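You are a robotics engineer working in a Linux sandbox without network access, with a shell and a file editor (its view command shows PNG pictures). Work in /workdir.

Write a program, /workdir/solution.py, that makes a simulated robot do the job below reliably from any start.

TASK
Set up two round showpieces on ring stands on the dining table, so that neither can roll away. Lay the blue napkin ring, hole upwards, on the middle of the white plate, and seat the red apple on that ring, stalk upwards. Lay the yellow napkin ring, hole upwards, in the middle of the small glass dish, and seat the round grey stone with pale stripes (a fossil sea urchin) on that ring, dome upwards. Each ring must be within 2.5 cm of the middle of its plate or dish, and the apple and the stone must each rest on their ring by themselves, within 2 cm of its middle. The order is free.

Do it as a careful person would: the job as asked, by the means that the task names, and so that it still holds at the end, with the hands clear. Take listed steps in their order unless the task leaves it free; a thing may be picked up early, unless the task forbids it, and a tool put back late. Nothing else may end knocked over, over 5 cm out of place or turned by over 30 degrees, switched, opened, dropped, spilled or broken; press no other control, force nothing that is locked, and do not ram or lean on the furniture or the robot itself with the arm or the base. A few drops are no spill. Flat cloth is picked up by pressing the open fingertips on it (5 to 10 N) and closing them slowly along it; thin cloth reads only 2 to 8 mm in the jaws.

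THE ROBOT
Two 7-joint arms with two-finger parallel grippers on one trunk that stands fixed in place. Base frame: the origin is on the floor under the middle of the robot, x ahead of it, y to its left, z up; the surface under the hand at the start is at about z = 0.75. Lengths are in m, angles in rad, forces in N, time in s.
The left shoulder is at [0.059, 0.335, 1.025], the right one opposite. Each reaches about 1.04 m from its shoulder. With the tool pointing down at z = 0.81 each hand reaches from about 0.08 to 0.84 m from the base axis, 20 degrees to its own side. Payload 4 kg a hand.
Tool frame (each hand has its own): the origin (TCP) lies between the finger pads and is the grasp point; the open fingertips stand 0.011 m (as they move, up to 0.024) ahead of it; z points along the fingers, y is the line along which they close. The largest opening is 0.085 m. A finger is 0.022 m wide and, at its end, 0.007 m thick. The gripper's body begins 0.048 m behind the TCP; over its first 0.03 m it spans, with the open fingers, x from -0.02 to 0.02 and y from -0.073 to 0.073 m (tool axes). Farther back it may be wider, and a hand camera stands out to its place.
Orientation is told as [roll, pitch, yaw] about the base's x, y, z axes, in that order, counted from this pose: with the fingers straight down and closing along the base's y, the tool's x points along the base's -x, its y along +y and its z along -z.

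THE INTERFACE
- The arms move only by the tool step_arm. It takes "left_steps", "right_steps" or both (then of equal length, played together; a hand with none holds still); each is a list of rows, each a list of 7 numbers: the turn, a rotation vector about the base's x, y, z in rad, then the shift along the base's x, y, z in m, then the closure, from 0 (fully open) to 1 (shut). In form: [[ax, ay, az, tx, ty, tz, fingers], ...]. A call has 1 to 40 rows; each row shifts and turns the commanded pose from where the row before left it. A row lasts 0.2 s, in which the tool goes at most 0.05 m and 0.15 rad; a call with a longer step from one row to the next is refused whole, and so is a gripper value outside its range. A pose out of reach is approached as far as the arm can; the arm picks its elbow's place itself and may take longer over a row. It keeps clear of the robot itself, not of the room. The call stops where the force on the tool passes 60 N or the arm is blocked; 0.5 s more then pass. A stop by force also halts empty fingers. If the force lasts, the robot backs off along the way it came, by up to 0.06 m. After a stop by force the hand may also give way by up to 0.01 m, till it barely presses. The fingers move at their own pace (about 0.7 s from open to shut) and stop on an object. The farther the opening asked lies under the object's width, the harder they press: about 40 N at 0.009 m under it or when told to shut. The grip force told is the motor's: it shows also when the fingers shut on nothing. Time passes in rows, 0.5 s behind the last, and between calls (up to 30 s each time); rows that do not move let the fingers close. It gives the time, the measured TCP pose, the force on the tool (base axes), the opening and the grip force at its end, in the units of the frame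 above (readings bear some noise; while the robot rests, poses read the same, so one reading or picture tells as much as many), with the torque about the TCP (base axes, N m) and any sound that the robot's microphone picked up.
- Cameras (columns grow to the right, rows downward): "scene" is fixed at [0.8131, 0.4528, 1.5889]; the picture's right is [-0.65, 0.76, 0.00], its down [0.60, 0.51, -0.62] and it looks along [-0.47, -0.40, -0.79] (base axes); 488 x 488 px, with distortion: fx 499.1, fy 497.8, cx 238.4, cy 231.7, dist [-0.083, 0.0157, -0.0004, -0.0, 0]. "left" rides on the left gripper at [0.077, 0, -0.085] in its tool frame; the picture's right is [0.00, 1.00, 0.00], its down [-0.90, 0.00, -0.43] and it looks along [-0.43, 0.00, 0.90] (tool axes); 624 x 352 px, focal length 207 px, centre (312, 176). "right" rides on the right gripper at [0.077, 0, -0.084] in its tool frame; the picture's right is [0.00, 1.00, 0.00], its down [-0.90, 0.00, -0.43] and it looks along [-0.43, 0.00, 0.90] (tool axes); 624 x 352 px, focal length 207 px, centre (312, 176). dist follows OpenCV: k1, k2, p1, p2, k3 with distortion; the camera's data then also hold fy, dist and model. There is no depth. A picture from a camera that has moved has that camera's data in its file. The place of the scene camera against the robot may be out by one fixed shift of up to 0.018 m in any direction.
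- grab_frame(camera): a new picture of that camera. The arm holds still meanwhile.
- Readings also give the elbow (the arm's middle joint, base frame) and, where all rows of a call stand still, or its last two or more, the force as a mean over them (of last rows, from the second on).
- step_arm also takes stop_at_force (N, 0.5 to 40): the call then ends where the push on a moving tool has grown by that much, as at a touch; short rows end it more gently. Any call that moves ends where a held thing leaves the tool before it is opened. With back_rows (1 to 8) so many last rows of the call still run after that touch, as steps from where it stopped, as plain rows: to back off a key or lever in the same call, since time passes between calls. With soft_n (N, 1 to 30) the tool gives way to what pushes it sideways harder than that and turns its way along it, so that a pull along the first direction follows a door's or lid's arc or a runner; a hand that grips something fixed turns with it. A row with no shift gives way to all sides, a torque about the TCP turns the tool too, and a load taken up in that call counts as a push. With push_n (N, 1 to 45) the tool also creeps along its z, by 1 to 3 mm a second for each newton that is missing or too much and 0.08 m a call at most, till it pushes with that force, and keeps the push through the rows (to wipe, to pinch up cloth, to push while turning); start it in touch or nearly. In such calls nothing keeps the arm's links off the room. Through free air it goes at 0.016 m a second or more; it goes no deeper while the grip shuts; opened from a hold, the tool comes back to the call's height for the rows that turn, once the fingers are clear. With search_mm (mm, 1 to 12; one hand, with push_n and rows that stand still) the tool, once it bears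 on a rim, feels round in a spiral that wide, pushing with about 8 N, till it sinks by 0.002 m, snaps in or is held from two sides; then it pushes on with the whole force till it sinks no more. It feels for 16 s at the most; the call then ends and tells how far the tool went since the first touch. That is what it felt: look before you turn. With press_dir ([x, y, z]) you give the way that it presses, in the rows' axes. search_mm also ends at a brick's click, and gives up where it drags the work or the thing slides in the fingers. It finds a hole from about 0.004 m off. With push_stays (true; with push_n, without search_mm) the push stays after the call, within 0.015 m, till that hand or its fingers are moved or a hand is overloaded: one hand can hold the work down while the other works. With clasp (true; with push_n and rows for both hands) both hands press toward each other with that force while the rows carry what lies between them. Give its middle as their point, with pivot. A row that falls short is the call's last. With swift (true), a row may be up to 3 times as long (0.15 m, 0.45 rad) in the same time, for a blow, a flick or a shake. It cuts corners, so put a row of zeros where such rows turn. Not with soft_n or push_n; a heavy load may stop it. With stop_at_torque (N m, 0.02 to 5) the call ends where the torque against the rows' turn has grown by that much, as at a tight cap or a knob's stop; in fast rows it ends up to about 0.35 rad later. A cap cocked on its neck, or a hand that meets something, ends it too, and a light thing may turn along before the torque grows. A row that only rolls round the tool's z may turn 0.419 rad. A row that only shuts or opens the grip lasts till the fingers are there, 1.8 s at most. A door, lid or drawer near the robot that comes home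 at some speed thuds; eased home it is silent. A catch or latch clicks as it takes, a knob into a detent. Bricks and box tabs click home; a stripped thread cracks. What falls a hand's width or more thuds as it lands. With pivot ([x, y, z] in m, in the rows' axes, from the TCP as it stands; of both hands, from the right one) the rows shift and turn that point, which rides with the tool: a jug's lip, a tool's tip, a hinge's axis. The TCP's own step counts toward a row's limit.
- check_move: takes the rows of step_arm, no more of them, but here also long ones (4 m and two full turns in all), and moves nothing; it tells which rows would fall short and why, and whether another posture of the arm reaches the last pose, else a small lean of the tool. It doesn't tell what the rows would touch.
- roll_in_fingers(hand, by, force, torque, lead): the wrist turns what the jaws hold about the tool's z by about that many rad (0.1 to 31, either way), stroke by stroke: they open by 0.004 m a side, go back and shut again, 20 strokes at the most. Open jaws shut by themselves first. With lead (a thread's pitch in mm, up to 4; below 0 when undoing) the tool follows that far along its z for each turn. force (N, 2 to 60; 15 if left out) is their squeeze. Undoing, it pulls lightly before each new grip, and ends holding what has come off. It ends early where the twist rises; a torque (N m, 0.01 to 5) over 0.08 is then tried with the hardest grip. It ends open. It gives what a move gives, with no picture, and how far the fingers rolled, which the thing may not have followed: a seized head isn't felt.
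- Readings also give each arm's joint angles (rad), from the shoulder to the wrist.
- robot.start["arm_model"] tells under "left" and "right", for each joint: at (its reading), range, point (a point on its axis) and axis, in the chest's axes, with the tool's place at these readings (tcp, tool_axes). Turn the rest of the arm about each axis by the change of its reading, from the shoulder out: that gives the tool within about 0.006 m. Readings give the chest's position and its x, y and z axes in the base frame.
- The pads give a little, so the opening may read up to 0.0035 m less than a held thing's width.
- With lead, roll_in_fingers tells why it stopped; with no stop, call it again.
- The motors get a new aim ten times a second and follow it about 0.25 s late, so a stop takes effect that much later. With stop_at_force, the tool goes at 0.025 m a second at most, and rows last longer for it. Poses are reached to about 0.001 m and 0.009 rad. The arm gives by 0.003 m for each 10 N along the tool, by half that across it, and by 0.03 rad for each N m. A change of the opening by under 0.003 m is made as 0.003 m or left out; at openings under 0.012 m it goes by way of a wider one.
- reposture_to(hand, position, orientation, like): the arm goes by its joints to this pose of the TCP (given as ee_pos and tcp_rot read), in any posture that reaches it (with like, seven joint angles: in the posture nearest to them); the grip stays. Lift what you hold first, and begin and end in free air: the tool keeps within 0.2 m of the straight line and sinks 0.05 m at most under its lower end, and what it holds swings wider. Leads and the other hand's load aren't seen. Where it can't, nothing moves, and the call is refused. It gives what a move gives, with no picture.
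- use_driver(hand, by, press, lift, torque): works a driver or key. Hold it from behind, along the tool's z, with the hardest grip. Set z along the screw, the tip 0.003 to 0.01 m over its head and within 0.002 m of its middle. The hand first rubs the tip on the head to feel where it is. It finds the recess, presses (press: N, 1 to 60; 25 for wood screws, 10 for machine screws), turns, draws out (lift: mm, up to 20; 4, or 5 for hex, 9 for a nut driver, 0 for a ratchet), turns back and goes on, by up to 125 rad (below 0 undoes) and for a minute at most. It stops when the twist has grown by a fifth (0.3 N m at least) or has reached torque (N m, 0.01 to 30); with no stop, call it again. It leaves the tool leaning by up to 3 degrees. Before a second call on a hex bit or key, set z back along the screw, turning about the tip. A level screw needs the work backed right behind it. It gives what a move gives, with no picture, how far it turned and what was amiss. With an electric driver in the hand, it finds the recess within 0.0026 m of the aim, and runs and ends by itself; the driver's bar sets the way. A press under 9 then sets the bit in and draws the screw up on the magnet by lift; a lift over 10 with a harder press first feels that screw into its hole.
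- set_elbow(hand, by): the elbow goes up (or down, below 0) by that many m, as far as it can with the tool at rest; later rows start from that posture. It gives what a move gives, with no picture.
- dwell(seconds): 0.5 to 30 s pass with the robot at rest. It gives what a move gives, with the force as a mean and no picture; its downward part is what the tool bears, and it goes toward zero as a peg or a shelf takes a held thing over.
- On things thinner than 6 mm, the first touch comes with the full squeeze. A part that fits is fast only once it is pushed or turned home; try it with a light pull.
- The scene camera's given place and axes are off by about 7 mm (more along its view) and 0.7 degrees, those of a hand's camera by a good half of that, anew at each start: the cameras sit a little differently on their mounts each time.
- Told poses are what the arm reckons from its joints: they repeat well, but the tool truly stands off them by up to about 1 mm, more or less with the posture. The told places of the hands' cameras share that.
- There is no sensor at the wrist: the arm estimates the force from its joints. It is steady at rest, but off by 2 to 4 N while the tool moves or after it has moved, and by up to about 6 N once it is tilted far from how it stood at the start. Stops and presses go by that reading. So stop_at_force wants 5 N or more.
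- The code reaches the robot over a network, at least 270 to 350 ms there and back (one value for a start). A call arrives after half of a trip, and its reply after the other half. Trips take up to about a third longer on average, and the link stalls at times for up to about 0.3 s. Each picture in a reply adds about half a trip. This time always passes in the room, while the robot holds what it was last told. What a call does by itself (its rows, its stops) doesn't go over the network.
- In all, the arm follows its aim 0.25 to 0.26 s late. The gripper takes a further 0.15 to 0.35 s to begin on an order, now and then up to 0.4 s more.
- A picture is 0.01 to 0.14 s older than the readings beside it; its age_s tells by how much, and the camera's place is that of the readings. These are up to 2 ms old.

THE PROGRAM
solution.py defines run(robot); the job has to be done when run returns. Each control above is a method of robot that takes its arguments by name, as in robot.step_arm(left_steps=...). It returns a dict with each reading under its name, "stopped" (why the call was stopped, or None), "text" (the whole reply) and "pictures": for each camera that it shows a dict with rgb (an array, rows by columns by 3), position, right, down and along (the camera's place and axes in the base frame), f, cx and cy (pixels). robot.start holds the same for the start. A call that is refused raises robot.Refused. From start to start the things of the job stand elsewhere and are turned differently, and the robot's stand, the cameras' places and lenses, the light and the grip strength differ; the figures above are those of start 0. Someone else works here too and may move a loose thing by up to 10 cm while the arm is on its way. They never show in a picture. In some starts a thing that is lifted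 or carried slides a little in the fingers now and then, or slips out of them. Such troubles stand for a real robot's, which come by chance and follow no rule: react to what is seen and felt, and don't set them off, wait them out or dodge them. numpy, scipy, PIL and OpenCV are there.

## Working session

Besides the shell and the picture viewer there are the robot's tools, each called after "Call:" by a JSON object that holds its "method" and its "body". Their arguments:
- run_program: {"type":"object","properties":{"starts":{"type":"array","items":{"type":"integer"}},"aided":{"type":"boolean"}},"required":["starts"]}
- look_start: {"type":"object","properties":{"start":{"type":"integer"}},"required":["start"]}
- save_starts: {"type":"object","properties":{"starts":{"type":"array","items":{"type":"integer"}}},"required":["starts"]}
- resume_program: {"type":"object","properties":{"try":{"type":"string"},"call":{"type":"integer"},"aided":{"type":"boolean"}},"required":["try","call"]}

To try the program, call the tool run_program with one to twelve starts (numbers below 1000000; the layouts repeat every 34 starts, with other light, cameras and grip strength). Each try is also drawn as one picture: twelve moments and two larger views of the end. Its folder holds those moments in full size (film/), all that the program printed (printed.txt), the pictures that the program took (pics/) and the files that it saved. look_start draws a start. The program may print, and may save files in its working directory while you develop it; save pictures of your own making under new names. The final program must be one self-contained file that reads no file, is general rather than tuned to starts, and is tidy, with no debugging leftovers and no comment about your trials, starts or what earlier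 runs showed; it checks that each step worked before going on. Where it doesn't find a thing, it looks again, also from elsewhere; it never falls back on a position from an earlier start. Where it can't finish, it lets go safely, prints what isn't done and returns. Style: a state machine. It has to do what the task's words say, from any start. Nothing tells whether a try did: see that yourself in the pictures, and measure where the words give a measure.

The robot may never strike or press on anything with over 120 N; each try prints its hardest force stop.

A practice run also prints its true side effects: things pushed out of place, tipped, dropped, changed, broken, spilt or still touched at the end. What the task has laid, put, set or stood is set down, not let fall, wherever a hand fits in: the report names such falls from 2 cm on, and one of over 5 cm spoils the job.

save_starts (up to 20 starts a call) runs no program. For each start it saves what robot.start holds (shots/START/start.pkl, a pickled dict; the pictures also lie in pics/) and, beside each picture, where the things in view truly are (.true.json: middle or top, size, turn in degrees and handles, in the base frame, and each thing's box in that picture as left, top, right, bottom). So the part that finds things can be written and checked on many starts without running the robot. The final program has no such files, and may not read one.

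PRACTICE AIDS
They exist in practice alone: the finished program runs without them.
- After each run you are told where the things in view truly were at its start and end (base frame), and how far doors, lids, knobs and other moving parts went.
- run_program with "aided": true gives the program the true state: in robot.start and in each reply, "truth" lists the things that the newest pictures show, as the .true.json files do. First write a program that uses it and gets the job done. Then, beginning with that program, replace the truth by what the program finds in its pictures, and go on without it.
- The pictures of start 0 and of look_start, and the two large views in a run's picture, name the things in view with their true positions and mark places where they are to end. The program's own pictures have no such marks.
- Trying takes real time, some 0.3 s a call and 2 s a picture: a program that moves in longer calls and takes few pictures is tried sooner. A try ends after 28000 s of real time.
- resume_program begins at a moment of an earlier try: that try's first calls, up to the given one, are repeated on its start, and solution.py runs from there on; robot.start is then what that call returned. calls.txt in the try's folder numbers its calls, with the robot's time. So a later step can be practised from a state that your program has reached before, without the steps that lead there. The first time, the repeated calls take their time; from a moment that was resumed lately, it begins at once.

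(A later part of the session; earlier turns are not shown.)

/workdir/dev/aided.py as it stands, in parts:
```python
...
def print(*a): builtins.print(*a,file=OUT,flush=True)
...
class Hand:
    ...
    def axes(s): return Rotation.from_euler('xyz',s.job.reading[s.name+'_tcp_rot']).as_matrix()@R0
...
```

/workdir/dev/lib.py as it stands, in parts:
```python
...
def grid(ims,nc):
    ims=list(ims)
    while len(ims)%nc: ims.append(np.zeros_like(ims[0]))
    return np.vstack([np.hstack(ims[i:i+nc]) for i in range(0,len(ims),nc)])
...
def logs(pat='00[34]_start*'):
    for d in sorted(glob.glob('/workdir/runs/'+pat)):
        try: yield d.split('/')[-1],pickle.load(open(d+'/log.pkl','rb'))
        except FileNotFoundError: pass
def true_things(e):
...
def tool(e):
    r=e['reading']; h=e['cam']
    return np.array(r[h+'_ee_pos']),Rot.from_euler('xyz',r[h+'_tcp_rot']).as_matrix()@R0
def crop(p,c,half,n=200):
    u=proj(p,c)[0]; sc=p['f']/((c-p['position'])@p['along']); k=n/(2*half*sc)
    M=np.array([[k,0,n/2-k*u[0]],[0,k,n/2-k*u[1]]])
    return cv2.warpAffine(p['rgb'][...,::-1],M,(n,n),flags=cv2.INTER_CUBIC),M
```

```bash
cd /workdir; sed -n 4,22p runs/007_start2/out.txt | cut -c1-150; python3 - <<'E'
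import sys; sys.path.insert(0,'dev')
from lib import *
ims=[]
for name,L in logs('005*'):
    for tag in ['drop4 fallen','turn0 fallen','turn1 near','turn1 fallen','turn2 near','turn2 fallen']:
        e=[e for e in L if e['tag']==tag and e['cam']!='scene'][-1]
        ims.append(crop(e['pic'],e['w']['apple'],.06,280)[0])
for name,L in logs('007_start16'):
    for tag,c in [('turn1 fallen','left'),('turn2 near','left'),('turn1 fallen','scene')]:
        e=[e for e in L if e['tag']==tag and e['cam']==c][-1]
        ims.append(crop(e['pic'],e['w']['yellow'],.04,280)[0])
for name,L in logs('007_start2'):
    for tag,c in [('drop0 near','left'),('drop0 fallen','left'),('drop0 fallen','scene')]:
        e=[e for e in L if e['tag']==tag and e['cam']==c][-1]
        ims.append(crop(e['pic'],np.array([0.55,0.34,0.76]),.14,280)[0])
cv2.imwrite('dev/m1.png',grid(ims,6))
E
```

```text
left 17.7 to [0.55 0.25 0.9 ] err [-0.8  0.8 -0.5] rot 0.003 F [0.6, -0.4, -0.4] w 0.0852 0.0 None []
left 19.3 to [0.524 0.341 0.9  ] err [-0.7  0.4 -0.3] rot 0.002 F [0.1, -0.1, 0.7] w 0.0852 0.1 None []
left 20.7 to [0.524  0.341  0.8388] err [-0.6  0.6 -0.9] rot 0.003 F [-0.4, -0.3, 0.6] w 0.0852 0.1 None []
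left 25.2 to [0.524  0.341  0.7788] err [-0.8  0.9 -1.1] rot 0.003 F [-1.0, 0.1, 0.8] w 0.0852 0.0 None []
left 27.4 to [0.524  0.341  0.7788] err [-0.4  0.6 -0.5] rot 0.002 F [-0.7, 0.2, 0.3] w 0.0104 0.0 None []
left 29.0 to [0.524  0.341  0.8488] err [-0.6  0.9 -0.7] rot 0.003 F [-1.8, 0.1, 0.3] w 0.0104 0.0 None []
left 31.0 to [0.4969 0.1873 0.8488] err [-1.   1.2 -0.7] rot 0.006 F [0.3, 0.9, -0.3] w 0.0104 0.0 None []
left 33.0 to [0.4969 0.1873 0.7988] err [-0.9  1.2 -0.7] rot 0.004 F [-0.1, 0.2, 0.7] w 0.0104 0.1 None []
left 36.8 to [0.5309 0.2376 0.9   ] err [0.5 0.3 0.7] rot 0.003 F [0.2, 0.2, -1.0] w 0.0852 0.1 None []
left 38.2 to [0.5  0.22 0.93] err [ 0.1 -0.2  0.4] rot 0.002 F [1.2, 1.2, -1.0] w 0.0852 0.2 None []
left 44.6 to [0.5  0.22 0.9 ] err [-0.2  0.1  0.2] rot 0.003 F [0.0, 0.1, 0.5] w 0.0852 0.0 None []
left 46.1 to [0.52 0.22 0.9 ] err [0.9 0.3 0.2] rot 0.002 F [-0.2, 1.1, -0.2] w 0.0852 0.0 None []
left 47.3 to [0.52   0.22   0.8458] err [0.  0.  0.1] rot 0.003 F [-0.7, 0.7, 0.2] w 0.0852 0.1 None []
left 51.6 to [0.52   0.22   0.7858] err [ 0.1 -0.6 -0.1] rot 0.003 F [-1.1, 0.2, 0.3] w 0.0852 0.0 None []
left 53.6 to [0.52   0.22   0.7858] err [ 0.1 -0.6  0. ] rot 0.003 F [-1.0, 0.4, 0.3] w 0.0092 0.1 None []
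left 55.2 to [0.52   0.22   0.8558] err [-0.2  0.  -0.2] rot 0.002 F [-0.3, 0.0, -0.8] w 0.0092 0.0 None []
left 56.6 to [0.4738 0.1547 0.8558] err [ 0.2 -0.4  0.3] rot 0.004 F [-0.1, 0.2, -0.6] w 0.0092 0.0 None []
left 58.4 to [0.4738 0.1547 0.8088] err [ 0.1 -0.4 -0.4] rot 0.004 F [-0.4, 1.0, 2.0] w 0.0092 0.1 None []
left 62.5 to [0.5437 0.2523 0.9   ] err [-0.5 -0.4  1.1] rot 0.008 F [-0.3, -0.2, -0.5] w 0.0848 0.1 None []
```

View /workdir/dev/m1.png

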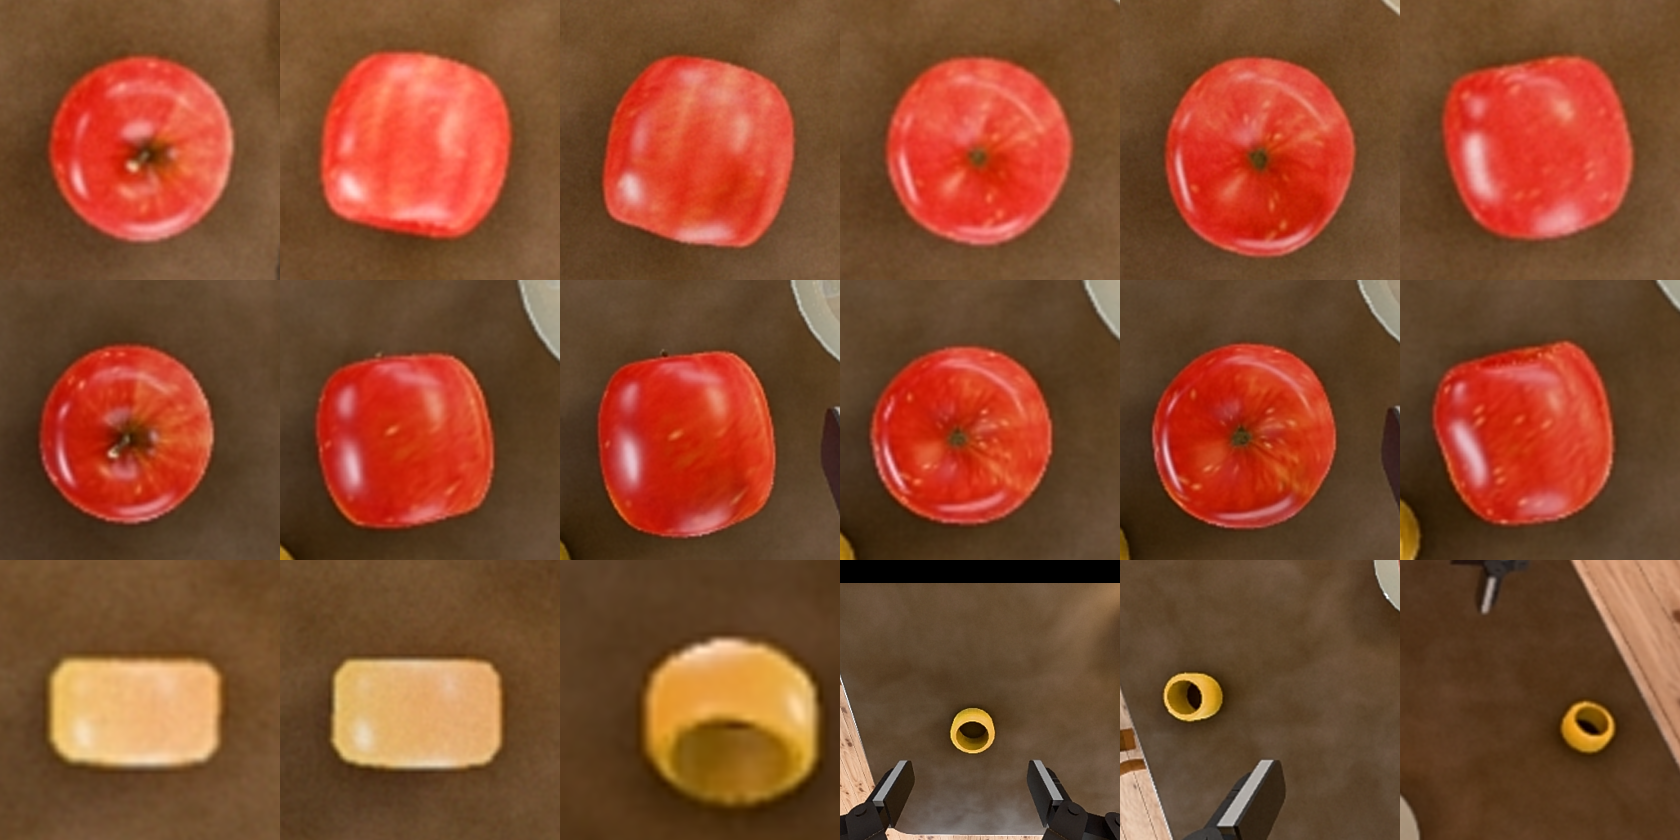

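```bash
cd /workdir; cat > dev/v0.py <<'E'
import numpy as np, cv2
from scipy.spatial.transform import Rotation
UP=np.array([0,0,1.])
def unit(v): return v/np.linalg.norm(v,axis=-1,keepdims=True)
def sample(image,px):
    px=np.asarray(px,np.float32); flat=px.reshape(-1,2); n=len(flat)
    pad=np.zeros((-n%1000,2),np.float32)
    out=cv2.remap(image,np.vstack([flat,pad]).reshape(-1,1000,2),None,cv2.INTER_LINEAR,borderMode=cv2.BORDER_CONSTANT)
    return out.reshape(-1,*image.shape[2:])[:n].reshape(px.shape[:-1]+image.shape[2:])
class View:
    def __init__(s,p,corr=None):
        s.rgb=p['rgb']; s.position=np.array(p['position'],float); s.axes=Rotation.from_matrix(np.column_stack([p['right'],p['down'],p['along']])).as_matrix()
        s.f=np.array([p['f'],p.get('fy',p['f'])]); s.c=np.array([p['cx'],p['cy']])-0.5; s.dist=p.get('dist')
        if corr is not None: s.correct(corr)
        im=cv2.GaussianBlur(s.rgb.astype(np.float32),(0,0),0.7); s.im=im
        r,g,b=cv2.split(np.sqrt(im)*16)
        ch=cv2.merge([(r+g+b)/3,1.2*(r-g),0.7*(r+g)-1.4*b])
        gx=cv2.Scharr(ch,cv2.CV_32F,1,0,scale=1/32); gy=cv2.Scharr(ch,cv2.CV_32F,0,1,scale=1/32)
        s.J=cv2.merge([(gx*gx-gy*gy).sum(2),2*(gx*gy).sum(2)])
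        s.clear=np.ones(im.shape[:2],np.float32); s.clear[:2]=0; s.clear[-2:]=0; s.clear[:,:2]=0; s.clear[:,-2:]=0
    def correct(s,c):
        s.position=s.position+s.axes@c[:3]; s.axes=s.axes@Rotation.from_rotvec(c[3:]).as_matrix()
    def project(s,P):
        q=(P-s.position)@s.axes; u=q[...,:2]/np.maximum(q[...,2:],1e-3)
        if s.dist is not None:
            r=np.minimum((u*u).sum(-1,keepdims=True),1.5); u=u*(1+s.dist[0]*r+s.dist[1]*r*r)
        return u*s.f+s.c
    def edge(s,px,n):
        J=sample(s.J,px); g=np.sqrt(np.maximum(J[...,0]*(n[:,0]**2-n[:,1]**2)+J[...,1]*2*n[:,0]*n[:,1],0))
        return g/(g+10)
def lathe(profile,n=72):
    a=np.linspace(0,2*np.pi,n,endpoint=False); pr=np.array(profile)/1000
    return np.stack([np.outer(pr[:,0],np.cos(a)),np.outer(pr[:,0],np.sin(a)),np.repeat(pr[:,1:],n,1)],-1).reshape(-1,3)
def outline(v,pts,c,K=48):
    a=np.linspace(0,2*np.pi,K,endpoint=False); n=np.c_[np.cos(a),np.sin(a)]
    return pts[np.argmax(v.project(pts+c)@n.T,0)],n
def rim(v,r,z,c,K=36):
    p=lathe([(r,z)],K); u=v.project(p+c); t=unit(np.roll(u,-1,0)-np.roll(u,1,0))
    return p,np.c_[t[:,1],-t[:,0]]
PROF={'ring':[(19.5,-13),(21.5,-10),(22.5,-5),(22.8,0),(22.5,5),(21.5,10),(19.5,13)],
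 'apple':[(19,-32),(26,-28),(32,-18),(35.5,-6),(36.5,4),(35.5,15),(32,24),(26,30),(19,32)],
 'stone':[(16,-13.5),(19.5,-11),(21,-6),(19.8,0),(16.5,6),(11,11),(4,13.5)],
 'dish':[(28,-16),(59,16)],'plate':[(60,-11),(114.5,10)],'mug':[(42,-50),(43,50)]}
KIND={'blue':'ring','yellow':'ring','white':'ring'}
def fit(v,name,c,free=False,span=0.010):
    k=KIND.get(name,name); pts=lathe(PROF[k],180 if k in('plate','dish') else 72); c=c.copy()
    for it in range(4):
        p,n=outline(v,pts,c)
        if k=='ring': p2,n2=rim(v,16.5,13,c); p=np.vstack([p,p2]); n=np.vstack([n,n2])
        g=np.linspace(-span,span,15 if it==0 else 7)
        ray=c-v.position; ray/=abs(ray[2])
        G=np.stack(np.meshgrid(g,g,g*2 if free and it else [0],indexing='ij'),-1).reshape(-1,3)
        C=c+G*[1,1,0]+G[:,2:]*ray
        px=v.project(C[:,None]+p); w=sample(v.clear,px); sc=(v.edge(px,n)*w).sum(1)/np.maximum(w.sum(1),0.5*len(p))
        i=np.argmax(sc); c=C[i]; span=(g[1]-g[0])*1.2
    return c,sc[i],w[i].mean()
E
cat > dev/calib_truth.py <<'E'
import sys; sys.path.insert(0,'/workdir/dev')
from lib import *; from v0 import *
from scipy.optimize import least_squares
out={}
for name,L in logs('00[34]*'):
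  for h in('left','right'):
    E=[e for e in L if e['cam']==h and any(t in e['tag'] for t in('start','survey','hover','near',' at','after','park','end','short'))]
    corr=np.zeros(6)
    for it in range(2):
        obs=[]
        for e in E:
            v=View(e['pic'],corr)
            for k,c in true_things(e).items():
                if k in('mug','stone'): continue
                u=v.project(c)
                if not(40<u[0]<584 and 25<u[1]<250) or (u[1]>190 and abs(u[0]-312)>40): continue
                m,sc,w=fit(v,k,c,span=0.011 if it==0 else 0.004)
                if sc>0.45 and w>0.8: obs.append((e['pic'],c,v.project(m),k,e['tag']))
        base=[(np.array(o[0]['position']),Rotation.from_matrix(np.column_stack([o[0]['right'],o[0]['down'],o[0]['along']])).as_matrix()) for o in obs]
        Q=np.array([(o[1]-b[0])@b[1] for o,b in zip(obs,base)]); U=np.array([o[2] for o in obs])
        def res(x):
            q=(Q-x[:3])@Rotation.from_rotvec(x[3:6]).as_matrix()
            return ((q[:,:2]/q[:,2:]*206.8+[311.5,175.5]-U)*q[:,2:]/206.8*1000).ravel()
        r=least_squares(res,corr,loss='soft_l1',f_scale=0.7,x_scale=0.001); corr=r.x
    print(name,h,len(obs),np.round(corr[:3]*1000,1),np.round(np.degrees(corr[3:]),2),'med res mm %.2f'%np.median(np.abs(r.fun)))
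    out[name,h]=corr
pickle.dump(out,open('/workdir/dev/true_corr.pkl','wb'))
E
time python3 dev/calib_truth.py
```

```text
003_start0 left 35 [5.  0.7 6. ] [-0.12  0.14  0.09] med res mm 0.38
003_start0 right 15 [-0.8  0.9 -0.9] [ 0.02  0.03 -0.08] med res mm 0.26
003_start12 left 29 [ 6.5  0.7 -0.1] [ 0.74  0.04 -0.03] med res mm 0.34
003_start12 right 14 [ 4.4  0.8 -3. ] [-0.22 -0.49 -0.69] med res mm 0.86
004_start1 left 29 [ 0.3  1.7 -7.6] [ 0.52 -0.17 -0.08] med res mm 0.33
004_start1 right 19 [-0.9 -4.4 -8.7] [-0.11 -0.09  0.32] med res mm 0.40
004_start10 left 29 [2.9 2.1 4.4] [0.02 0.1  0.29] med res mm 0.33
004_start10 right 20 [-1.4  0.9 -1.1] [-0.32 -0.65 -0.11] med res mm 0.30
004_start11 left 33 [ 2.9  7.8 -7.1] [0.63 0.45 0.11] med res mm 0.41
004_start11 right 18 [-1.9  3.7  0.6] [ 0.4  -0.12  0.4 ] med res mm 0.28
004_start13 left 35 [ 1.6  1.5 -1.3] [-0.15 -0.31 -0.13] med res mm 0.47
004_start13 right 21 [-2.2 -3.7 -4.4] [-0.31 -0.09  0.14] med res mm 0.44
004_start2 left 30 [ 4.7 -5.7 -9.8] [-0.1   0.23  0.3 ] med res mm 1.04
004_start2 right 20 [ 5.  -2.  -7.6] [-0.55  0.39  0.42] med res mm 0.28
004_start3 left 32 [-3.8  4.7  0.2] [ 0.23  0.28 -0.09] med res mm 0.60
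004_start3 right 21 [-1.3 -4.4 -6.2] [-0.21 -0.52  0.23] med res mm 0.39
004_start4 left 32 [-0.1  2.8 -0.2] [ 0.45 -0.06  0.28] med res mm 0.53
004_start4 right 19 [-6.3 -4.2  0.6] [-0.09 -0.2   0.44] med res mm 0.38
004_start5 left 33 [ 0.1  1.4 -5.5] [-0.56 -0.    0.  ] med res mm 0.40
004_start5 right 22 [-2.3  1.1  5.1] [ 0.27 -0.2  -0.28] med res mm 0.47
004_start6 left 34 [-1.8  2.3 -4. ] [ 0.32 -0.17 -0.17] med res mm 0.58
004_start6 right 21 [-1.8 -2.3 -2.9] [-0.2  -0.5  -0.46] med res mm 0.49
004_start7 left 25 [2.5 4.5 7.7] [0.71 0.21 0.21] med res mm 0.56
004_start7 right 25 [ 2.6 -1.6  1.8] [-0.18  0.29  0.05] med res mm 0.40
004_start8 left 33 [-1.4  6.2  7.1] [ 0.14 -0.07 -0.31] med res mm 0.29
004_start8 right 21 [ 1.7 -5.6  3.7] [-0.3  -0.03  0.3 ] med res mm 0.39
004_start9 left 32 [ 3.7  3.8 -2.9] [ 0.38  0.04 -0.01] med res mm 0.42
004_start9 right 20 [  2.1   3.4 -15.5] [-0.02 -0.43 -0.18] med res mm 0.33
real	0m12.359s
user	0m11.845s
sys	0m0.625s
```

```bash
cd /workdir; cat > dev/fing.py <<'E'
import sys; sys.path.insert(0,'/workdir/dev')
from lib import *; from v0 import *
C=pickle.load(open('dev/true_corr.pkl','rb'))
ys=np.arange(-0.075,0.075,0.00025); zs=np.arange(0.025,-0.07,-0.00025)
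out=[]
LL=list(logs('00[34]*'))
for tag,X in [('start',0.011),('start',-0.011),('survey',0.011),('start',0.0185)]:
    acc=0;n=0
    for name,L in LL:
        for e in L:
            if e['tag']==tag and e['cam']!='scene':
                v=View(e['pic'],C[name,e['cam']]); t,R=tool(e)
                P=np.stack([np.full((len(zs),len(ys)),X),*np.meshgrid(ys,zs)],-1)
                acc=acc+sample(v.rgb.astype(np.float32),v.project(P@R.T+t)); n+=1
    im=(255*(acc/n/255)**0.6).astype(np.uint8)[...,::-1]; im=cv2.resize(im,None,fx=1.5,fy=1.5)
    for y in np.arange(-70,71,10):
        for z in np.arange(-60,21,10): cv2.circle(im,(int((y+75)*6),int((25-z)*6)),3 if y==0 or z==0 else 1,(0,255,0),-1)
    out.append(im)
cv2.imwrite('dev/m1.png',grid(out,2))
E
python3 dev/fing.py
```

```text
(no output)
```

View /workdir/dev/m1.png

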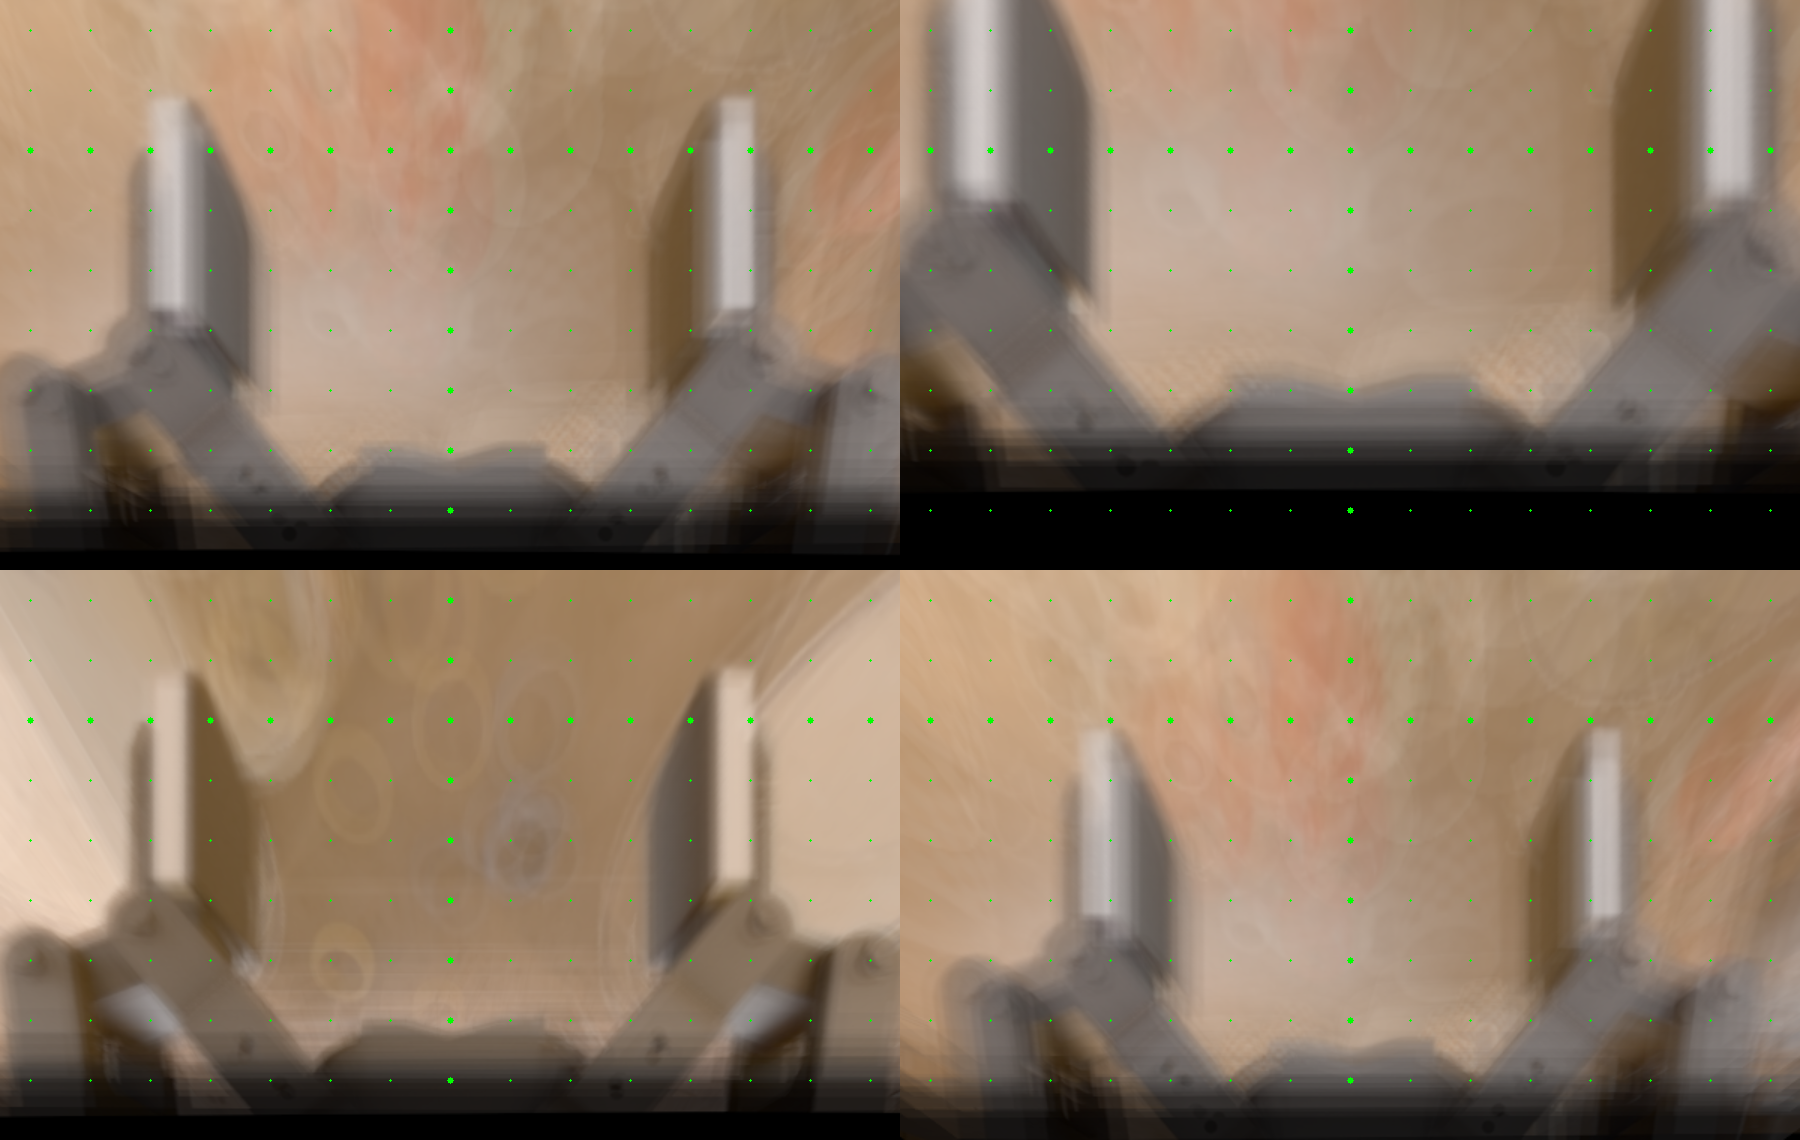

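```bash
cd /workdir; python3 - <<'E'
import sys; sys.path.insert(0,'dev')
from lib import *
np.set_printoptions(suppress=True,linewidth=200)
for name,L in list(logs('00[34]*'))[::2]+list(logs('004_start9')):
  for h in('left','right'):
    X=[]
    for e in L:
        if e['cam']==h:
            t,R=tool(e); p=e['pic']; X.append(np.r_[R.T@(p['position']-t)*1000,np.degrees(Rot.from_matrix(R.T@np.column_stack([p['right'],p['down'],p['along']])).as_euler('xyz'))])
    X=np.array(X); print(name,h,np.round(X[0],1),np.round(X[1:].mean(0),1),np.round(X[1:].std(0),2))
E
```

```text
003_start0 left [ 76.9   1.2 -85.6 -25.5  -0.   90.1] [ 76.8  -1.1 -85.4 -25.5   0.   90. ] [0.48 0.33 0.33 0.06 0.05 0.05]
003_start0 right [ 76.8  -0.  -84.1 -25.5  -0.   90.1] [ 76.8  -0.1 -84.5 -25.5   0.   90. ] [0.22 0.32 0.38 0.07 0.06 0.05]
004_start1 left [ 76.1   0.8 -85.6 -25.5  -0.   90. ] [ 77.4  -1.1 -85.4 -25.5   0.1  90. ] [0.41 0.35 0.32 0.07 0.09 0.04]
004_start1 right [ 76.7   0.  -84.5 -25.5  -0.   90.1] [ 76.8  -0.2 -84.5 -25.6   0.   90. ] [0.25 0.35 0.34 0.05 0.04 0.1 ]
004_start11 left [ 76.3  -0.4 -85.4 -25.4   0.   90.1] [ 78.8   0.  -84.8 -25.6  -0.   90. ] [0.27 0.42 0.28 0.05 0.06 0.1 ]
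004_start11 right [ 77.1   0.1 -84.4 -25.4   0.   90. ] [ 76.7   0.  -84.6 -25.5  -0.   90. ] [0.21 0.34 0.3  0.07 0.07 0.07]
004_start2 left [ 78.2   0.2 -86.  -25.4   0.1  89.9] [ 75.8  -0.  -86.3 -25.6  -0.1  89.9] [0.32 0.44 0.36 0.07 0.07 0.05]
004_start2 right [ 76.7  -0.2 -84.4 -25.4   0.1  89.9] [ 76.8  -0.1 -84.2 -25.5  -0.1  89.9] [0.33 0.23 0.31 0.07 0.04 0.03]
004_start4 left [ 76.6   1.2 -85.9 -25.5   0.1  89.9] [ 77.2  -1.6 -85.8 -25.6  -0.   90. ] [0.4  0.22 0.39 0.06 0.05 0.03]
004_start4 right [ 76.9   0.1 -84.5 -25.4  -0.   89.9] [ 76.8  -0.  -84.5 -25.5  -0.1  89.9] [0.33 0.32 0.28 0.05 0.07 0.06]
004_start6 left [ 75.9   1.3 -85.7 -25.5  -0.1  90. ] [ 77.7  -1.4 -85.6 -25.4   0.1  90. ] [0.38 0.38 0.39 0.06 0.05 0.04]
004_start6 right [ 76.6  -0.1 -84.5 -25.5  -0.   90. ] [ 76.8  -0.1 -84.4 -25.5   0.1  90. ] [0.21 0.28 0.34 0.06 0.05 0.07]
004_start8 left [ 76.2  -1.  -85.8 -25.5   0.   90.1] [ 78.3   0.8 -85.4 -25.5   0.   90. ] [0.35 0.35 0.34 0.07 0.05 0.04]
004_start8 right [ 76.6  -0.2 -84.7 -25.4  -0.   90. ] [ 76.7   0.1 -84.6 -25.5   0.   90. ] [0.31 0.31 0.28 0.05 0.06 0.05]
004_start9 left [ 75.4   0.5 -85.8 -25.5  -0.1  90. ] [ 78.3  -0.9 -85.6 -25.5   0.1  90. ] [0.34 0.43 0.36 0.07 0.06 0.05]
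004_start9 right [ 74.9  -0.2 -80.8 -25.5  -0.1  90. ] [ 75.1  -0.  -80.7 -25.6   0.1  90. ] [0.28 0.46 0.4  0.05 0.09 0.07]
```

```bash
cd /workdir; cat >> dev/lib.py <<'E'
def mounted(L):
    """replace told hand camera poses by TCP reading x start mount"""
    M={}
    for e in L:
        if e['cam']=='scene': continue
        t,R=tool(e); p=e['pic']
        if e['cam'] not in M: M[e['cam']]=(R.T@(p['position']-t),R.T@np.column_stack([p['right'],p['down'],p['along']]))
        o,A=M[e['cam']]; p['position']=t+R@o; p['right'],p['down'],p['along']=(R@A).T
    return L
E
sed -i "s/^for name,L in logs('00\[34\]\*'):/for name,L in logs('00[34]*'):\n  mounted(L)/; s/span=0.011 if/span=0.013 if/" dev/calib_truth.py; python3 dev/calib_truth.py | awk '{printf "%s ", $NF}'; echo
cat > dev/fing2.py <<'E'
import sys; sys.path.insert(0,'/workdir/dev')
from lib import *; from v0 import *
np.set_printoptions(suppress=True,linewidth=200)
C=pickle.load(open('dev/true_corr.pkl','rb'))
SEG=[((11,49.5,-25),(11,49.5,7),(0,1,0)),((11,43.5,-25),(11,43.5,7),(0,1,0)),((11,44.5,-27),(11,48.5,-27),(0,0,1)),((11,44,9),(11,48.5,9),(0,0,1)),
((-11,43,-22),(-11,43,6),(0,1,0)),((-9,43,9.5),(9,43,9.5),(0,0,1)),((11,35,-41),(11,25,-53),(0,1,0)),((11,7,-49),(11,14,-49),(0,0,1))]
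V=[]
for name,L in logs('00[34]*'):
    mounted(L)
    for e in L:
        if e['tag'] in('start','survey') and e['cam']!='scene':
            v=View(e['pic'],C[name,e['cam']]); t,R=tool(e); V.append((name,e['cam'],v,t,R,e))
for a,b,d in SEG:
    offs=np.arange(-3,3.01,0.25); tot=np.zeros(len(offs))
    for _,_,v,t,R,_ in V:
        for sg in(1,-1):
            P=(np.linspace(a,b,10)[None]+offs[:,None,None]*np.array(d))*[1,sg,1]/1000
            px=v.project(P@R.T+t); u=unit(px[12,-1]-px[12,0]); n=np.tile([u[1],-u[0]],(10,1))
            tot+=v.edge(px,n).mean(1)
    tot/=2*len(V); print(a,b,'peak at',offs[np.argmax(tot)],np.round(tot[::1]*100).astype(int))
E
python3 dev/fing2.py
```

```text
0.45 0.30 0.39 0.91 0.39 0.35 0.35 0.34 0.56 0.29 0.54 0.22 0.50 0.29 0.41 0.38 0.65 0.30 0.43 0.42 0.64 0.40 0.67 0.42 0.33 0.36 0.41 0.43 
(11, 49.5, -25) (11, 49.5, 7) peak at 0.5 [11  8  8  8 10 13 17 23 31 39 47 53 59 61 62 60 56 51 46 40 37 35 36 37 38]
(11, 43.5, -25) (11, 43.5, 7) peak at 0.75 [12 13 14 17 21 25 30 36 41 46 50 54 58 61 63 64 63 60 55 47 37 29 20 15 11]
(11, 44.5, -27) (11, 48.5, -27) peak at 0.0 [16 17 19 21 24 25 28 33 37 41 43 46 46 45 43 37 31 24 17 12  9  6  3  2  2]
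(11, 44, 9) (11, 48.5, 9) peak at -1.0 [29 32 34 38 41 43 44 45 45 45 43 42 40 36 33 30 27 23 20 18 16 13 11 10  9]
(-11, 43, -22) (-11, 43, 6) peak at 0.0 [ 9 10 11 13 16 19 24 30 37 44 50 55 57 57 54 50 44 38 30 23 18 14 11 10  9]
(-9, 43, 9.5) (9, 43, 9.5) peak at 0.5 [25 28 31 33 36 39 41 44 46 48 50 51 53 54 54 54 54 53 52 51 49 47 44 42 39]
(11, 35, -41) (11, 25, -53) peak at 1.75 [ 6  6  7  7  7  8  8  9  9 10 10 12 15 18 23 26 30 32 34 35 35 32 28 23 19]
(11, 7, -49) (11, 14, -49) peak at -0.5 [11  9  9 10 14 19 24 28 31 33 33 33 30 25 20 17 15 14 13 11 10  8  7  7  7]
```

```bash
cd /workdir; cat > dev/fing3.py <<'E'
import sys; sys.path.insert(0,'/workdir/dev')
from lib import *; from v0 import *
np.set_printoptions(suppress=True,linewidth=200)
C=pickle.load(open('dev/true_corr.pkl','rb'))
SEG=np.array([((11,50,-25),(11,50,7)),((11,44.1,-25),(11,44.1,7)),((11,45,-27),(11,49,-27)),((11,45,8.5),(11,49,8.5)),
((-11,43,-22),(-11,43,6)),((-9,43,10),(9,43,10)),((11,36.7,-41),(11,26.7,-53)),((11,7,-49.5),(11,14,-49.5))])
def pts(SEG):
    S=np.concatenate([SEG,SEG*[1,-1,1]])/1000
    P=[];T=[]
    for a,b in S:
        n=max(4,int(np.linalg.norm(b-a)/0.003)); P.append(np.linspace(a,b,n)); T.append(np.tile(unit(b-a),(n,1)))
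    return np.vstack(P),np.vstack(T)
def calib(views,P,T):
    sh=np.zeros(3); span=np.array([.012,.012,.02]); out=None
    for it,n in enumerate([21,9,9]):
        g=np.linspace(-1,1,n); G=sh+np.stack(np.meshgrid(g,g,g,indexing='ij'),-1).reshape(-1,3)*span
        sc=0
        for v,t,R in views:
            W=P@R.T+t; d=unit(v.project(W+1e-3*T@R.T)-v.project(W)); nn=np.c_[d[:,1],-d[:,0]]
            sc=sc+v.edge(v.project(W[None]-(G@v.axes.T)[:,None]),nn).mean(1)
        i=np.argmax(sc); sh=G[i]; span=span*2/(n-1)*1.5
    return sh,sc[i]/len(views)
D=[]
for name,L in logs('00[34]*'):
    mounted(L)
    for h in('left','right'):
        es=[e for e in L if e['tag'] in('start','survey') and e['cam']==h]
        D.append((name,h,[(View(e['pic']),*tool(e)) for e in es],es))
P,T=pts(SEG); E=[]
for name,h,vs,es in D:
    sh,sc=calib(vs,P,T); s0,_=calib(vs[:1],P,T); s1,_=calib(vs[1:],P,T)
    vt=View(es[1]['pic'],C[name,h]); ve=View(es[1]['pic'],np.r_[sh,0,0,0]); t,R=vs[1][1:]
    err=[]
    for q in([0,0,.012],[.02,0,.08]):
        W=R@q+t; err+=list(R.T@(ve.axes@((W-vt.position)@vt.axes)+ve.position-W)*1000)
    E.append(err); print(name,h,'%.2f'%sc,np.round(sh*1000,1),np.round((s0-s1)*1000,1),np.round(err,1))
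print(np.mean(E,0).round(2),np.std(E,0).round(2))
E
time python3 dev/fing3.py
```

```text
003_start0 left 0.61 [2.9 1.7 8. ] [ 0.  -0.2  0. ] [-0.6 -0.5  0.6 -0.7 -0.6  0.6]
003_start0 right 0.66 [-1.   1.2 -2.5] [0. 0. 0.] [ 0.7 -0.7 -1.4  0.7 -0.6 -1.4]
003_start12 left 0.61 [ 6.2 -4.8 -2. ] [ 0.1 -0.2 -0.3] [ 0.5  0.2 -0.4 -0.  -0.1 -0.3]
003_start12 right 0.65 [ 2.1  1.2 -1.2] [0.  0.2 0. ] [ 2.5 -1.4 -1.2  1.3 -0.6 -0.9]
004_start1 left 0.64 [-1.6 -1.4 -8.3] [0.2 0.  0. ] [ 0.2  0.2  0.7 -0.3  0.5  0.8]
004_start1 right 0.62 [-1.6 -3.1 -8. ] [0.2 0.2 0. ] [-0.8 -0.5  0.2 -0.7 -0.6  0.1]
004_start10 left 0.68 [ 0.6 -0.2  3.7] [0.  0.1 0. ] [ 0.4 -0.9  0.6  0.5 -1.1  0.6]
004_start10 right 0.67 [-2.8  1.8 -0.5] [ 0.2  0.  -0.3] [-0.6  0.1  0.5 -0.2  0.6  0.4]
004_start11 left 0.65 [ 4.2  3.4 -7.5] [-0.  0.  0.] [ 0.7 -0.2 -0.2  0.4 -0.6 -0.1]
004_start11 right 0.65 [-2.7  3.8  0. ] [-0.2  0.   0.3] [ 0.3 -0.2 -1.  -0.1 -0.3 -0.9]
004_start13 left 0.62 [ 1.7 -1.6 -3. ] [-0.2  0.2 -0.3] [ 0.8 -0.3 -0.2  1.3 -0.1 -0.4]
004_start13 right 0.72 [-2.6 -2.6 -3.5] [0.2 0.  0. ] [-0.  -0.4 -0.   0.3 -0.5 -0.1]
004_start2 left 0.67 [ 4.4 -3.1 -6. ] [0.  0.2 0.3] [-0.2 -0.2  0.8 -0.4 -0.3  0.8]
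004_start2 right 0.69 [ 4.6 -0.3 -8.5] [-0.1 -0.1  0.1] [-0.6 -0.3 -0.   0.2 -0.9 -0.3]
004_start3 left 0.69 [-0.7  4.4  1.5] [-0.2  0.   0. ] [0.5 0.3 1.1 0.3 0.1 1.1]
004_start3 right 0.66 [-3.1 -3.3 -6.3] [0.  0.  0.2] [ 0.3 -0.2  0.1  0.5  0.1  0. ]
004_start4 left 0.60 [-1.8  0.2  0. ] [-0.   0.  -0.3] [0.8 1.6 0.6 0.4 1.6 0.7]
004_start4 right 0.66 [-7.9 -3.3  0.8] [ 0.2 -0.2 -0.3] [-0.5 -0.5  0.2 -0.2 -0.7  0.1]
004_start5 left 0.71 [ 0.6  3.4 -4.3] [-0.2  0.2  0. ] [ 2.  -0.6 -0.4  2.2 -0.7 -0.5]
004_start5 right 0.65 [-3.1 -0.2  4.2] [ 0.  -0.2 -0.3] [ 1.2 -0.4 -1.1  0.8 -0.1 -1. ]
004_start6 left 0.65 [-4.2 -0.2 -4. ] [ 0.2 -0.1  0. ] [-0.2  0.4  0.4 -0.7  0.4  0.5]
004_start6 right 0.63 [-1.9 -2.1 -3.2] [0. 0. 0.] [ 0.2  0.4 -0.4  0.5  1.2 -0.5]
004_start7 left 0.64 [ 3.9 -0.9  6.8] [-0.2  0.2  0.3] [1.5 0.6 1.3 0.9 0.3 1.5]
004_start7 right 0.62 [ 3.2 -0.3  2. ] [ 0.  -0.2  0. ] [-1.2 -0.3 -0.3 -0.9 -0.6 -0.4]
004_start8 left 0.64 [0.9 2.7 7. ] [ 0.  -0.1 -0.2] [0.4 0.1 1.  0.5 0.6 1. ]
004_start8 right 0.63 [ 1.2 -4.6  4.3] [ 0.  -0.2  0. ] [ 0.  -0.4 -0.2  0.4 -0.7 -0.3]
004_start9 left 0.66 [ 2.9 -0.3 -3.2] [0. 0. 0.] [-0.5 -0.1  0.8 -0.4 -0.2  0.8]
004_start9 right 0.66 [  2.    3.8 -15.2] [ 0.2 -0.2  0. ] [-0.2  0.3 -0.  -0.1  0.6 -0. ]
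[ 0.26 -0.14  0.06  0.23 -0.12  0.07] [0.82 0.55 0.7  0.69 0.64 0.7 ]
real	0m7.777s
user	0m7.615s
sys	0m0.707s
```

```bash
cd /workdir; cat > dev/prof.py <<'E'
import sys; sys.path.insert(0,'/workdir/dev')
from lib import *; from v0 import *
np.set_printoptions(suppress=True,linewidth=220)
C=pickle.load(open('dev/true_corr.pkl','rb'))
offs=np.arange(-5,5.01,0.25); bins=np.arange(-60,61,15)
acc={}; rims={}
RIMS={'ring':[(16.5,13),(16.5,-13)],'plate':[(106,9),(114,10)],'dish':[(59,16),(28,-14)],'mug':[(43,50),(38,50)]}
for name,L in logs('00[34]*'):
    mounted(L)
    for e in L:
        if e['cam']=='scene' or not any(t in e['tag'] for t in('start','survey','hover','near',' at','after','park')): continue
        v=View(e['pic'],C[name,e['cam']])
        for k,c in true_things(e).items():
            u=v.project(c)
            if not(40<u[0]<584 and 25<u[1]<240) or (u[1]>190 and abs(u[0]-312)>40): continue
            kk=KIND.get(k,k)
            if np.linalg.norm(c-v.position)>(0.3 if kk in('ring','stone') else 0.45): continue
            p,n=outline(v,lathe(PROF[kk],180),c); P=p+c
            px=v.project(P); 
            ray=unit(P-v.position); tang=np.c_[-n[:,1],n[:,0],np.zeros(len(n))]@v.axes.T; N=unit(np.cross(tang,ray)); N*=np.sign((N*p).sum(1))[:,None]
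            el=np.degrees(np.arcsin(N[:,2])); s=v.edge(v.project(P[None]+offs[:,None,None]*N/1000),n)
            for i in range(len(el)):
                b=int(np.round(el[i]/15))*15; a=acc.setdefault((kk,b),[0,0]); a[0]=a[0]+s[:,i]; a[1]+=1
            for r,z in RIMS.get(kk,[]):
                for dz in np.arange(-4,4.1,1):
                    p,n=rim(v,r,z+dz,c); d=unit(p*[1,1,0])
                    a=rims.setdefault((kk,r,z),{}); a[dz]=a.get(dz,0)+v.edge(v.project((p+c)[None]+offs[:,None,None]*d/1000),n).mean(1)
for kk in PROF:
    pr=np.array(PROF[kk]); print(kk)
    for b in range(-75,76,15):
        if (kk,b) in acc and acc[kk,b][1]>20:
            s=acc[kk,b][0]/acc[kk,b][1]; h=(pr@[np.cos(np.radians(b)),np.sin(np.radians(b))]).max()
            print('  el',b,'n',acc[kk,b][1],'off',offs[np.argmax(s)],'support %.1f'%(h+offs[np.argmax(s)]),'%.2f'%s.max())
for k,a in rims.items():
    dz=max(a,key=lambda d:a[d].max()); print(k,'dz',dz,'dr',offs[np.argmax(a[dz])])
E
python3 dev/prof.py
```

```text
ring
  el -15 n 685 off 1.25 support 24.6 0.73
  el 0 n 3472 off 0.75 support 23.6 0.66
  el 15 n 2932 off 1.75 support 25.1 0.63
  el 30 n 801 off 1.25 support 24.9 0.71
apple
  el -30 n 101 off 3.75 support 40.5 0.82
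  el -15 n 275 off 1.75 support 37.6 0.82
  el 0 n 1294 off 0.5 support 37.0 0.78
  el 15 n 1075 off -0.25 support 37.9 0.77
  el 30 n 830 off 0.0 support 39.7 0.70
  el 45 n 217 off 1.5 support 41.1 0.63
stone
  el -45 n 41 off -1.5 support 20.1 0.52
  el -30 n 599 off -0.75 support 21.6 0.63
  el -15 n 768 off 0.0 support 21.8 0.61
  el 0 n 1980 off 0.0 support 21.0 0.59
  el 15 n 1715 off 0.25 support 19.4 0.62
  el 30 n 938 off 1.0 support 18.3 0.54
  el 45 n 343 off 1.0 support 16.9 0.49
dish
  el -45 n 59 off 1.5 support 32.6 0.69
  el -30 n 315 off 1.5 support 44.6 0.70
  el -15 n 412 off 1.75 support 54.6 0.72
  el 0 n 1194 off 1.0 support 60.0 0.73
  el 15 n 1702 off 1.0 support 62.1 0.72
  el 30 n 1461 off 1.0 support 60.1 0.66
  el 45 n 606 off 0.75 support 53.8 0.59
  el 60 n 107 off 0.5 support 43.9 0.35
plate
  el -30 n 205 off 2.0 support 96.2 0.67
  el -15 n 306 off 2.25 support 110.3 0.72
  el 0 n 308 off 1.5 support 116.0 0.69
  el 15 n 777 off 0.5 support 113.7 0.73
  el 30 n 1204 off 0.5 support 104.7 0.62
  el 45 n 402 off -0.25 support 87.8 0.55
  el 60 n 236 off -5.0 support 60.9 0.07
mug
  el -30 n 183 off -1.0 support 60.4 0.59
  el -15 n 507 off 0.25 support 53.8 0.59
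  el 0 n 346 off 1.5 support 44.5 0.55
  el 15 n 264 off 1.75 support 56.2 0.43
  el 30 n 370 off 1.5 support 63.7 0.44
  el 45 n 360 off 0.75 support 66.5 0.20
  el 60 n 217 off 2.75 support 67.6 0.03
('dish', 59, 16) dz 0.0 dr 1.0
('dish', 28, -14) dz 2.0 dr 5.0
('plate', 106, 9) dz -2.0 dr 2.0
('plate', 114, 10) dz -2.0 dr 2.0
('mug', 43, 50) dz 2.0 dr -1.5
('mug', 38, 50) dz 2.0 dr 3.5
('ring', 16.5, 13) dz 1.0 dr -0.25
('ring', 16.5, -13) dz 4.0 dr -1.0
```

```bash
cd /workdir; cat > dev/cols.py <<'E'
import sys; sys.path.insert(0,'/workdir/dev')
from lib import *; from v0 import *
np.set_printoptions(suppress=True,linewidth=220)
C=pickle.load(open('dev/true_corr.pkl','rb'))
S={}
SM={'ring':(19.5,12),'apple':(25,25),'stone':(12,8),'dish':(50,11),'plate':(85,3),'mug':(40,45)}
for name,L in logs('00[34]*'):
    mounted(L)
    for e in L:
        if not any(t in e['tag'] for t in('start','survey','hover','near',' at','after','park','short','over')): continue
        if e['cam']=='scene':
            v=View(e['pic'])
        else: v=View(e['pic'],C[name,e['cam']])
        T=true_things(e)
        for k,c in T.items():
            kk=KIND.get(k,k); u=v.project(c)
            if e['cam']=='scene':
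                c,sc,w=fit(v,k,c,span=0.025)
                if sc<0.5 or e['tag'] not in('start',): continue
            elif not(40<u[0]<584 and 25<u[1]<240) or (u[1]>190 and abs(u[0]-312)>40): continue
            if k=='blue' and T.get('apple',[0,0,0])[2]>0.8 and 'short' not in e['tag']: continue
            if k=='yellow' and T.get('stone',[0,0,0])[2]>0.78 and 'short' not in e['tag']: continue
            if k=='dish' and 'apple' in T and np.linalg.norm(T['apple'][:2]-c[:2])<0.02 and 'apple' not in e['tag']: continue
            if 'mug' in T and k in('blue','white') and np.linalg.norm(v.project(T['mug'])-u)<70: continue
            col=np.median(sample(v.im,v.project(lathe([SM[kk]],24)+c)),0)
            S.setdefault(k+('@s' if e['cam']=='scene' else ''),[]).append(col)
        if e['cam']!='scene' and e['tag']=='survey':
            for q in([0.6,0.45,.75],[0.75,0.3,.75],[0.6,-0.55,.75],[0.72,-0.25,.75],[0.58,0.03,.75],[.72,-.1,.75]):
                u=v.project(np.array(q))
                if 5<u[0]<620 and 5<u[1]<190: S.setdefault('table',[]).append(sample(v.im,u))
        if e['cam']=='scene' and e['tag']=='start':
            for q in([0.75,0.3,.75],[0.75,-0.2,.75],[0.8,0,.75]): S.setdefault('table@s',[]).append(sample(v.im,v.project(np.array(q))))
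for k in sorted(S):
    a=np.array(S[k]); r,g,b=a.T; m=a.mean(1)+20
    f=lambda x:np.round(np.percentile(x,[1,10,50,90,99]),2)
    print('%-9s'%k,len(a),'blue',f((b-r)/m),'yel',f((1.5*g-.5*r-b)/100),'red',f((r-2*g+b)/m),'B',f(b).astype(int))
E
python3 dev/cols.py
```

```text
apple     130 blue [-1.88 -1.83 -1.54 -1.23 -1.1 ] yel [-0.76 -0.69 -0.58 -0.4  -0.32] red [0.82 0.97 1.15 1.29 1.36] B [ 2  8 32 60 71]
apple@s   14 blue [-1.76 -1.74 -1.65 -1.58 -1.49] yel [-0.59 -0.54 -0.43 -0.38 -0.35] red [0.91 0.98 1.09 1.18 1.22] B [10 14 18 25 26]
blue      121 blue [-0.06  0.08  0.22  0.42  0.53] yel [-0.34 -0.27 -0.18 -0.1  -0.04] red [0.02 0.06 0.13 0.24 0.37] B [ 51  69 124 148 172]
blue@s    2 blue [0.09 0.1  0.17 0.23 0.25] yel [-0.16 -0.16 -0.13 -0.1  -0.1 ] red [0.09 0.1  0.11 0.12 0.12] B [ 88  89  95 100 101]
dish      182 blue [-1.06 -0.31 -0.2  -0.12 -0.07] yel [-0.2   0.07  0.17  0.22  0.27] red [-0.1  -0.08 -0.05  0.01  0.51] B [ 38 122 153 179 190]
dish@s    2 blue [-0.28 -0.28 -0.27 -0.27 -0.27] yel [0.08 0.09 0.1  0.12 0.12] red [-0.01 -0.    0.01  0.02  0.02] B [117 117 119 121 121]
mug       75 blue [-0.39 -0.35 -0.21  0.    0.  ] yel [0.   0.   0.11 0.25 0.45] red [-0.16 -0.06  0.    0.04  0.07] B [  0   0 165 199 204]
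mug@s     14 blue [-0.4  -0.38 -0.33 -0.28 -0.22] yel [0.12 0.13 0.18 0.26 0.27] red [-0.05 -0.04 -0.01  0.03  0.03] B [140 150 163 174 183]
plate     135 blue [-0.42 -0.34 -0.26 -0.18 -0.07] yel [0.02 0.06 0.12 0.21 0.37] red [-0.13 -0.02  0.02  0.06  0.07] B [149 161 182 203 224]
plate@s   14 blue [-0.36 -0.35 -0.31 -0.27 -0.27] yel [0.04 0.07 0.15 0.19 0.21] red [-0.01 -0.01  0.02  0.06  0.08] B [144 160 176 183 185]
stone     229 blue [-0.57 -0.44 -0.35 -0.25 -0.17] yel [-0.    0.04  0.12  0.18  0.24] red [-0.06 -0.02  0.02  0.07  0.11] B [ 74  97 126 147 160]
stone@s   14 blue [-0.49 -0.48 -0.44 -0.36 -0.35] yel [0.04 0.07 0.12 0.2  0.25] red [-0.09 -0.04  0.02  0.07  0.09] B [ 74  79  97 103 113]
table     127 blue [-0.89 -0.82 -0.68 -0.48 -0.06] yel [0.04 0.09 0.14 0.22 0.26] red [-0.06 -0.01  0.03  0.09  0.12] B [ 23  32  49  94 197]
table@s   42 blue [-0.97 -0.88 -0.73  0.    0.  ] yel [0.   0.   0.15 0.23 0.25] red [-0.11 -0.03  0.    0.07  0.09] B [ 0  0 34 58 77]
white     58 blue [-0.32 -0.29 -0.24 -0.1  -0.05] yel [0.05 0.06 0.12 0.21 0.31] red [-0.11 -0.05  0.    0.05  0.06] B [163 170 186 215 221]
white@s   11 blue [-0.39 -0.37 -0.35 -0.26 -0.25] yel [0.1  0.11 0.16 0.24 0.25] red [-0.04 -0.03  0.01  0.02  0.03] B [126 129 160 165 170]
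yellow    132 blue [-1.28 -1.23 -0.93 -0.7  -0.65] yel [0.38 0.49 0.72 0.89 0.99] red [-0.41 -0.36 -0.23 -0.09 -0.04] B [ 23  27  69 100 114]
yellow@s  14 blue [-1.09 -1.09 -1.   -0.89 -0.84] yel [0.54 0.59 0.69 0.72 0.82] red [-0.35 -0.3  -0.26 -0.2  -0.17] B [39 43 49 60 74]
```

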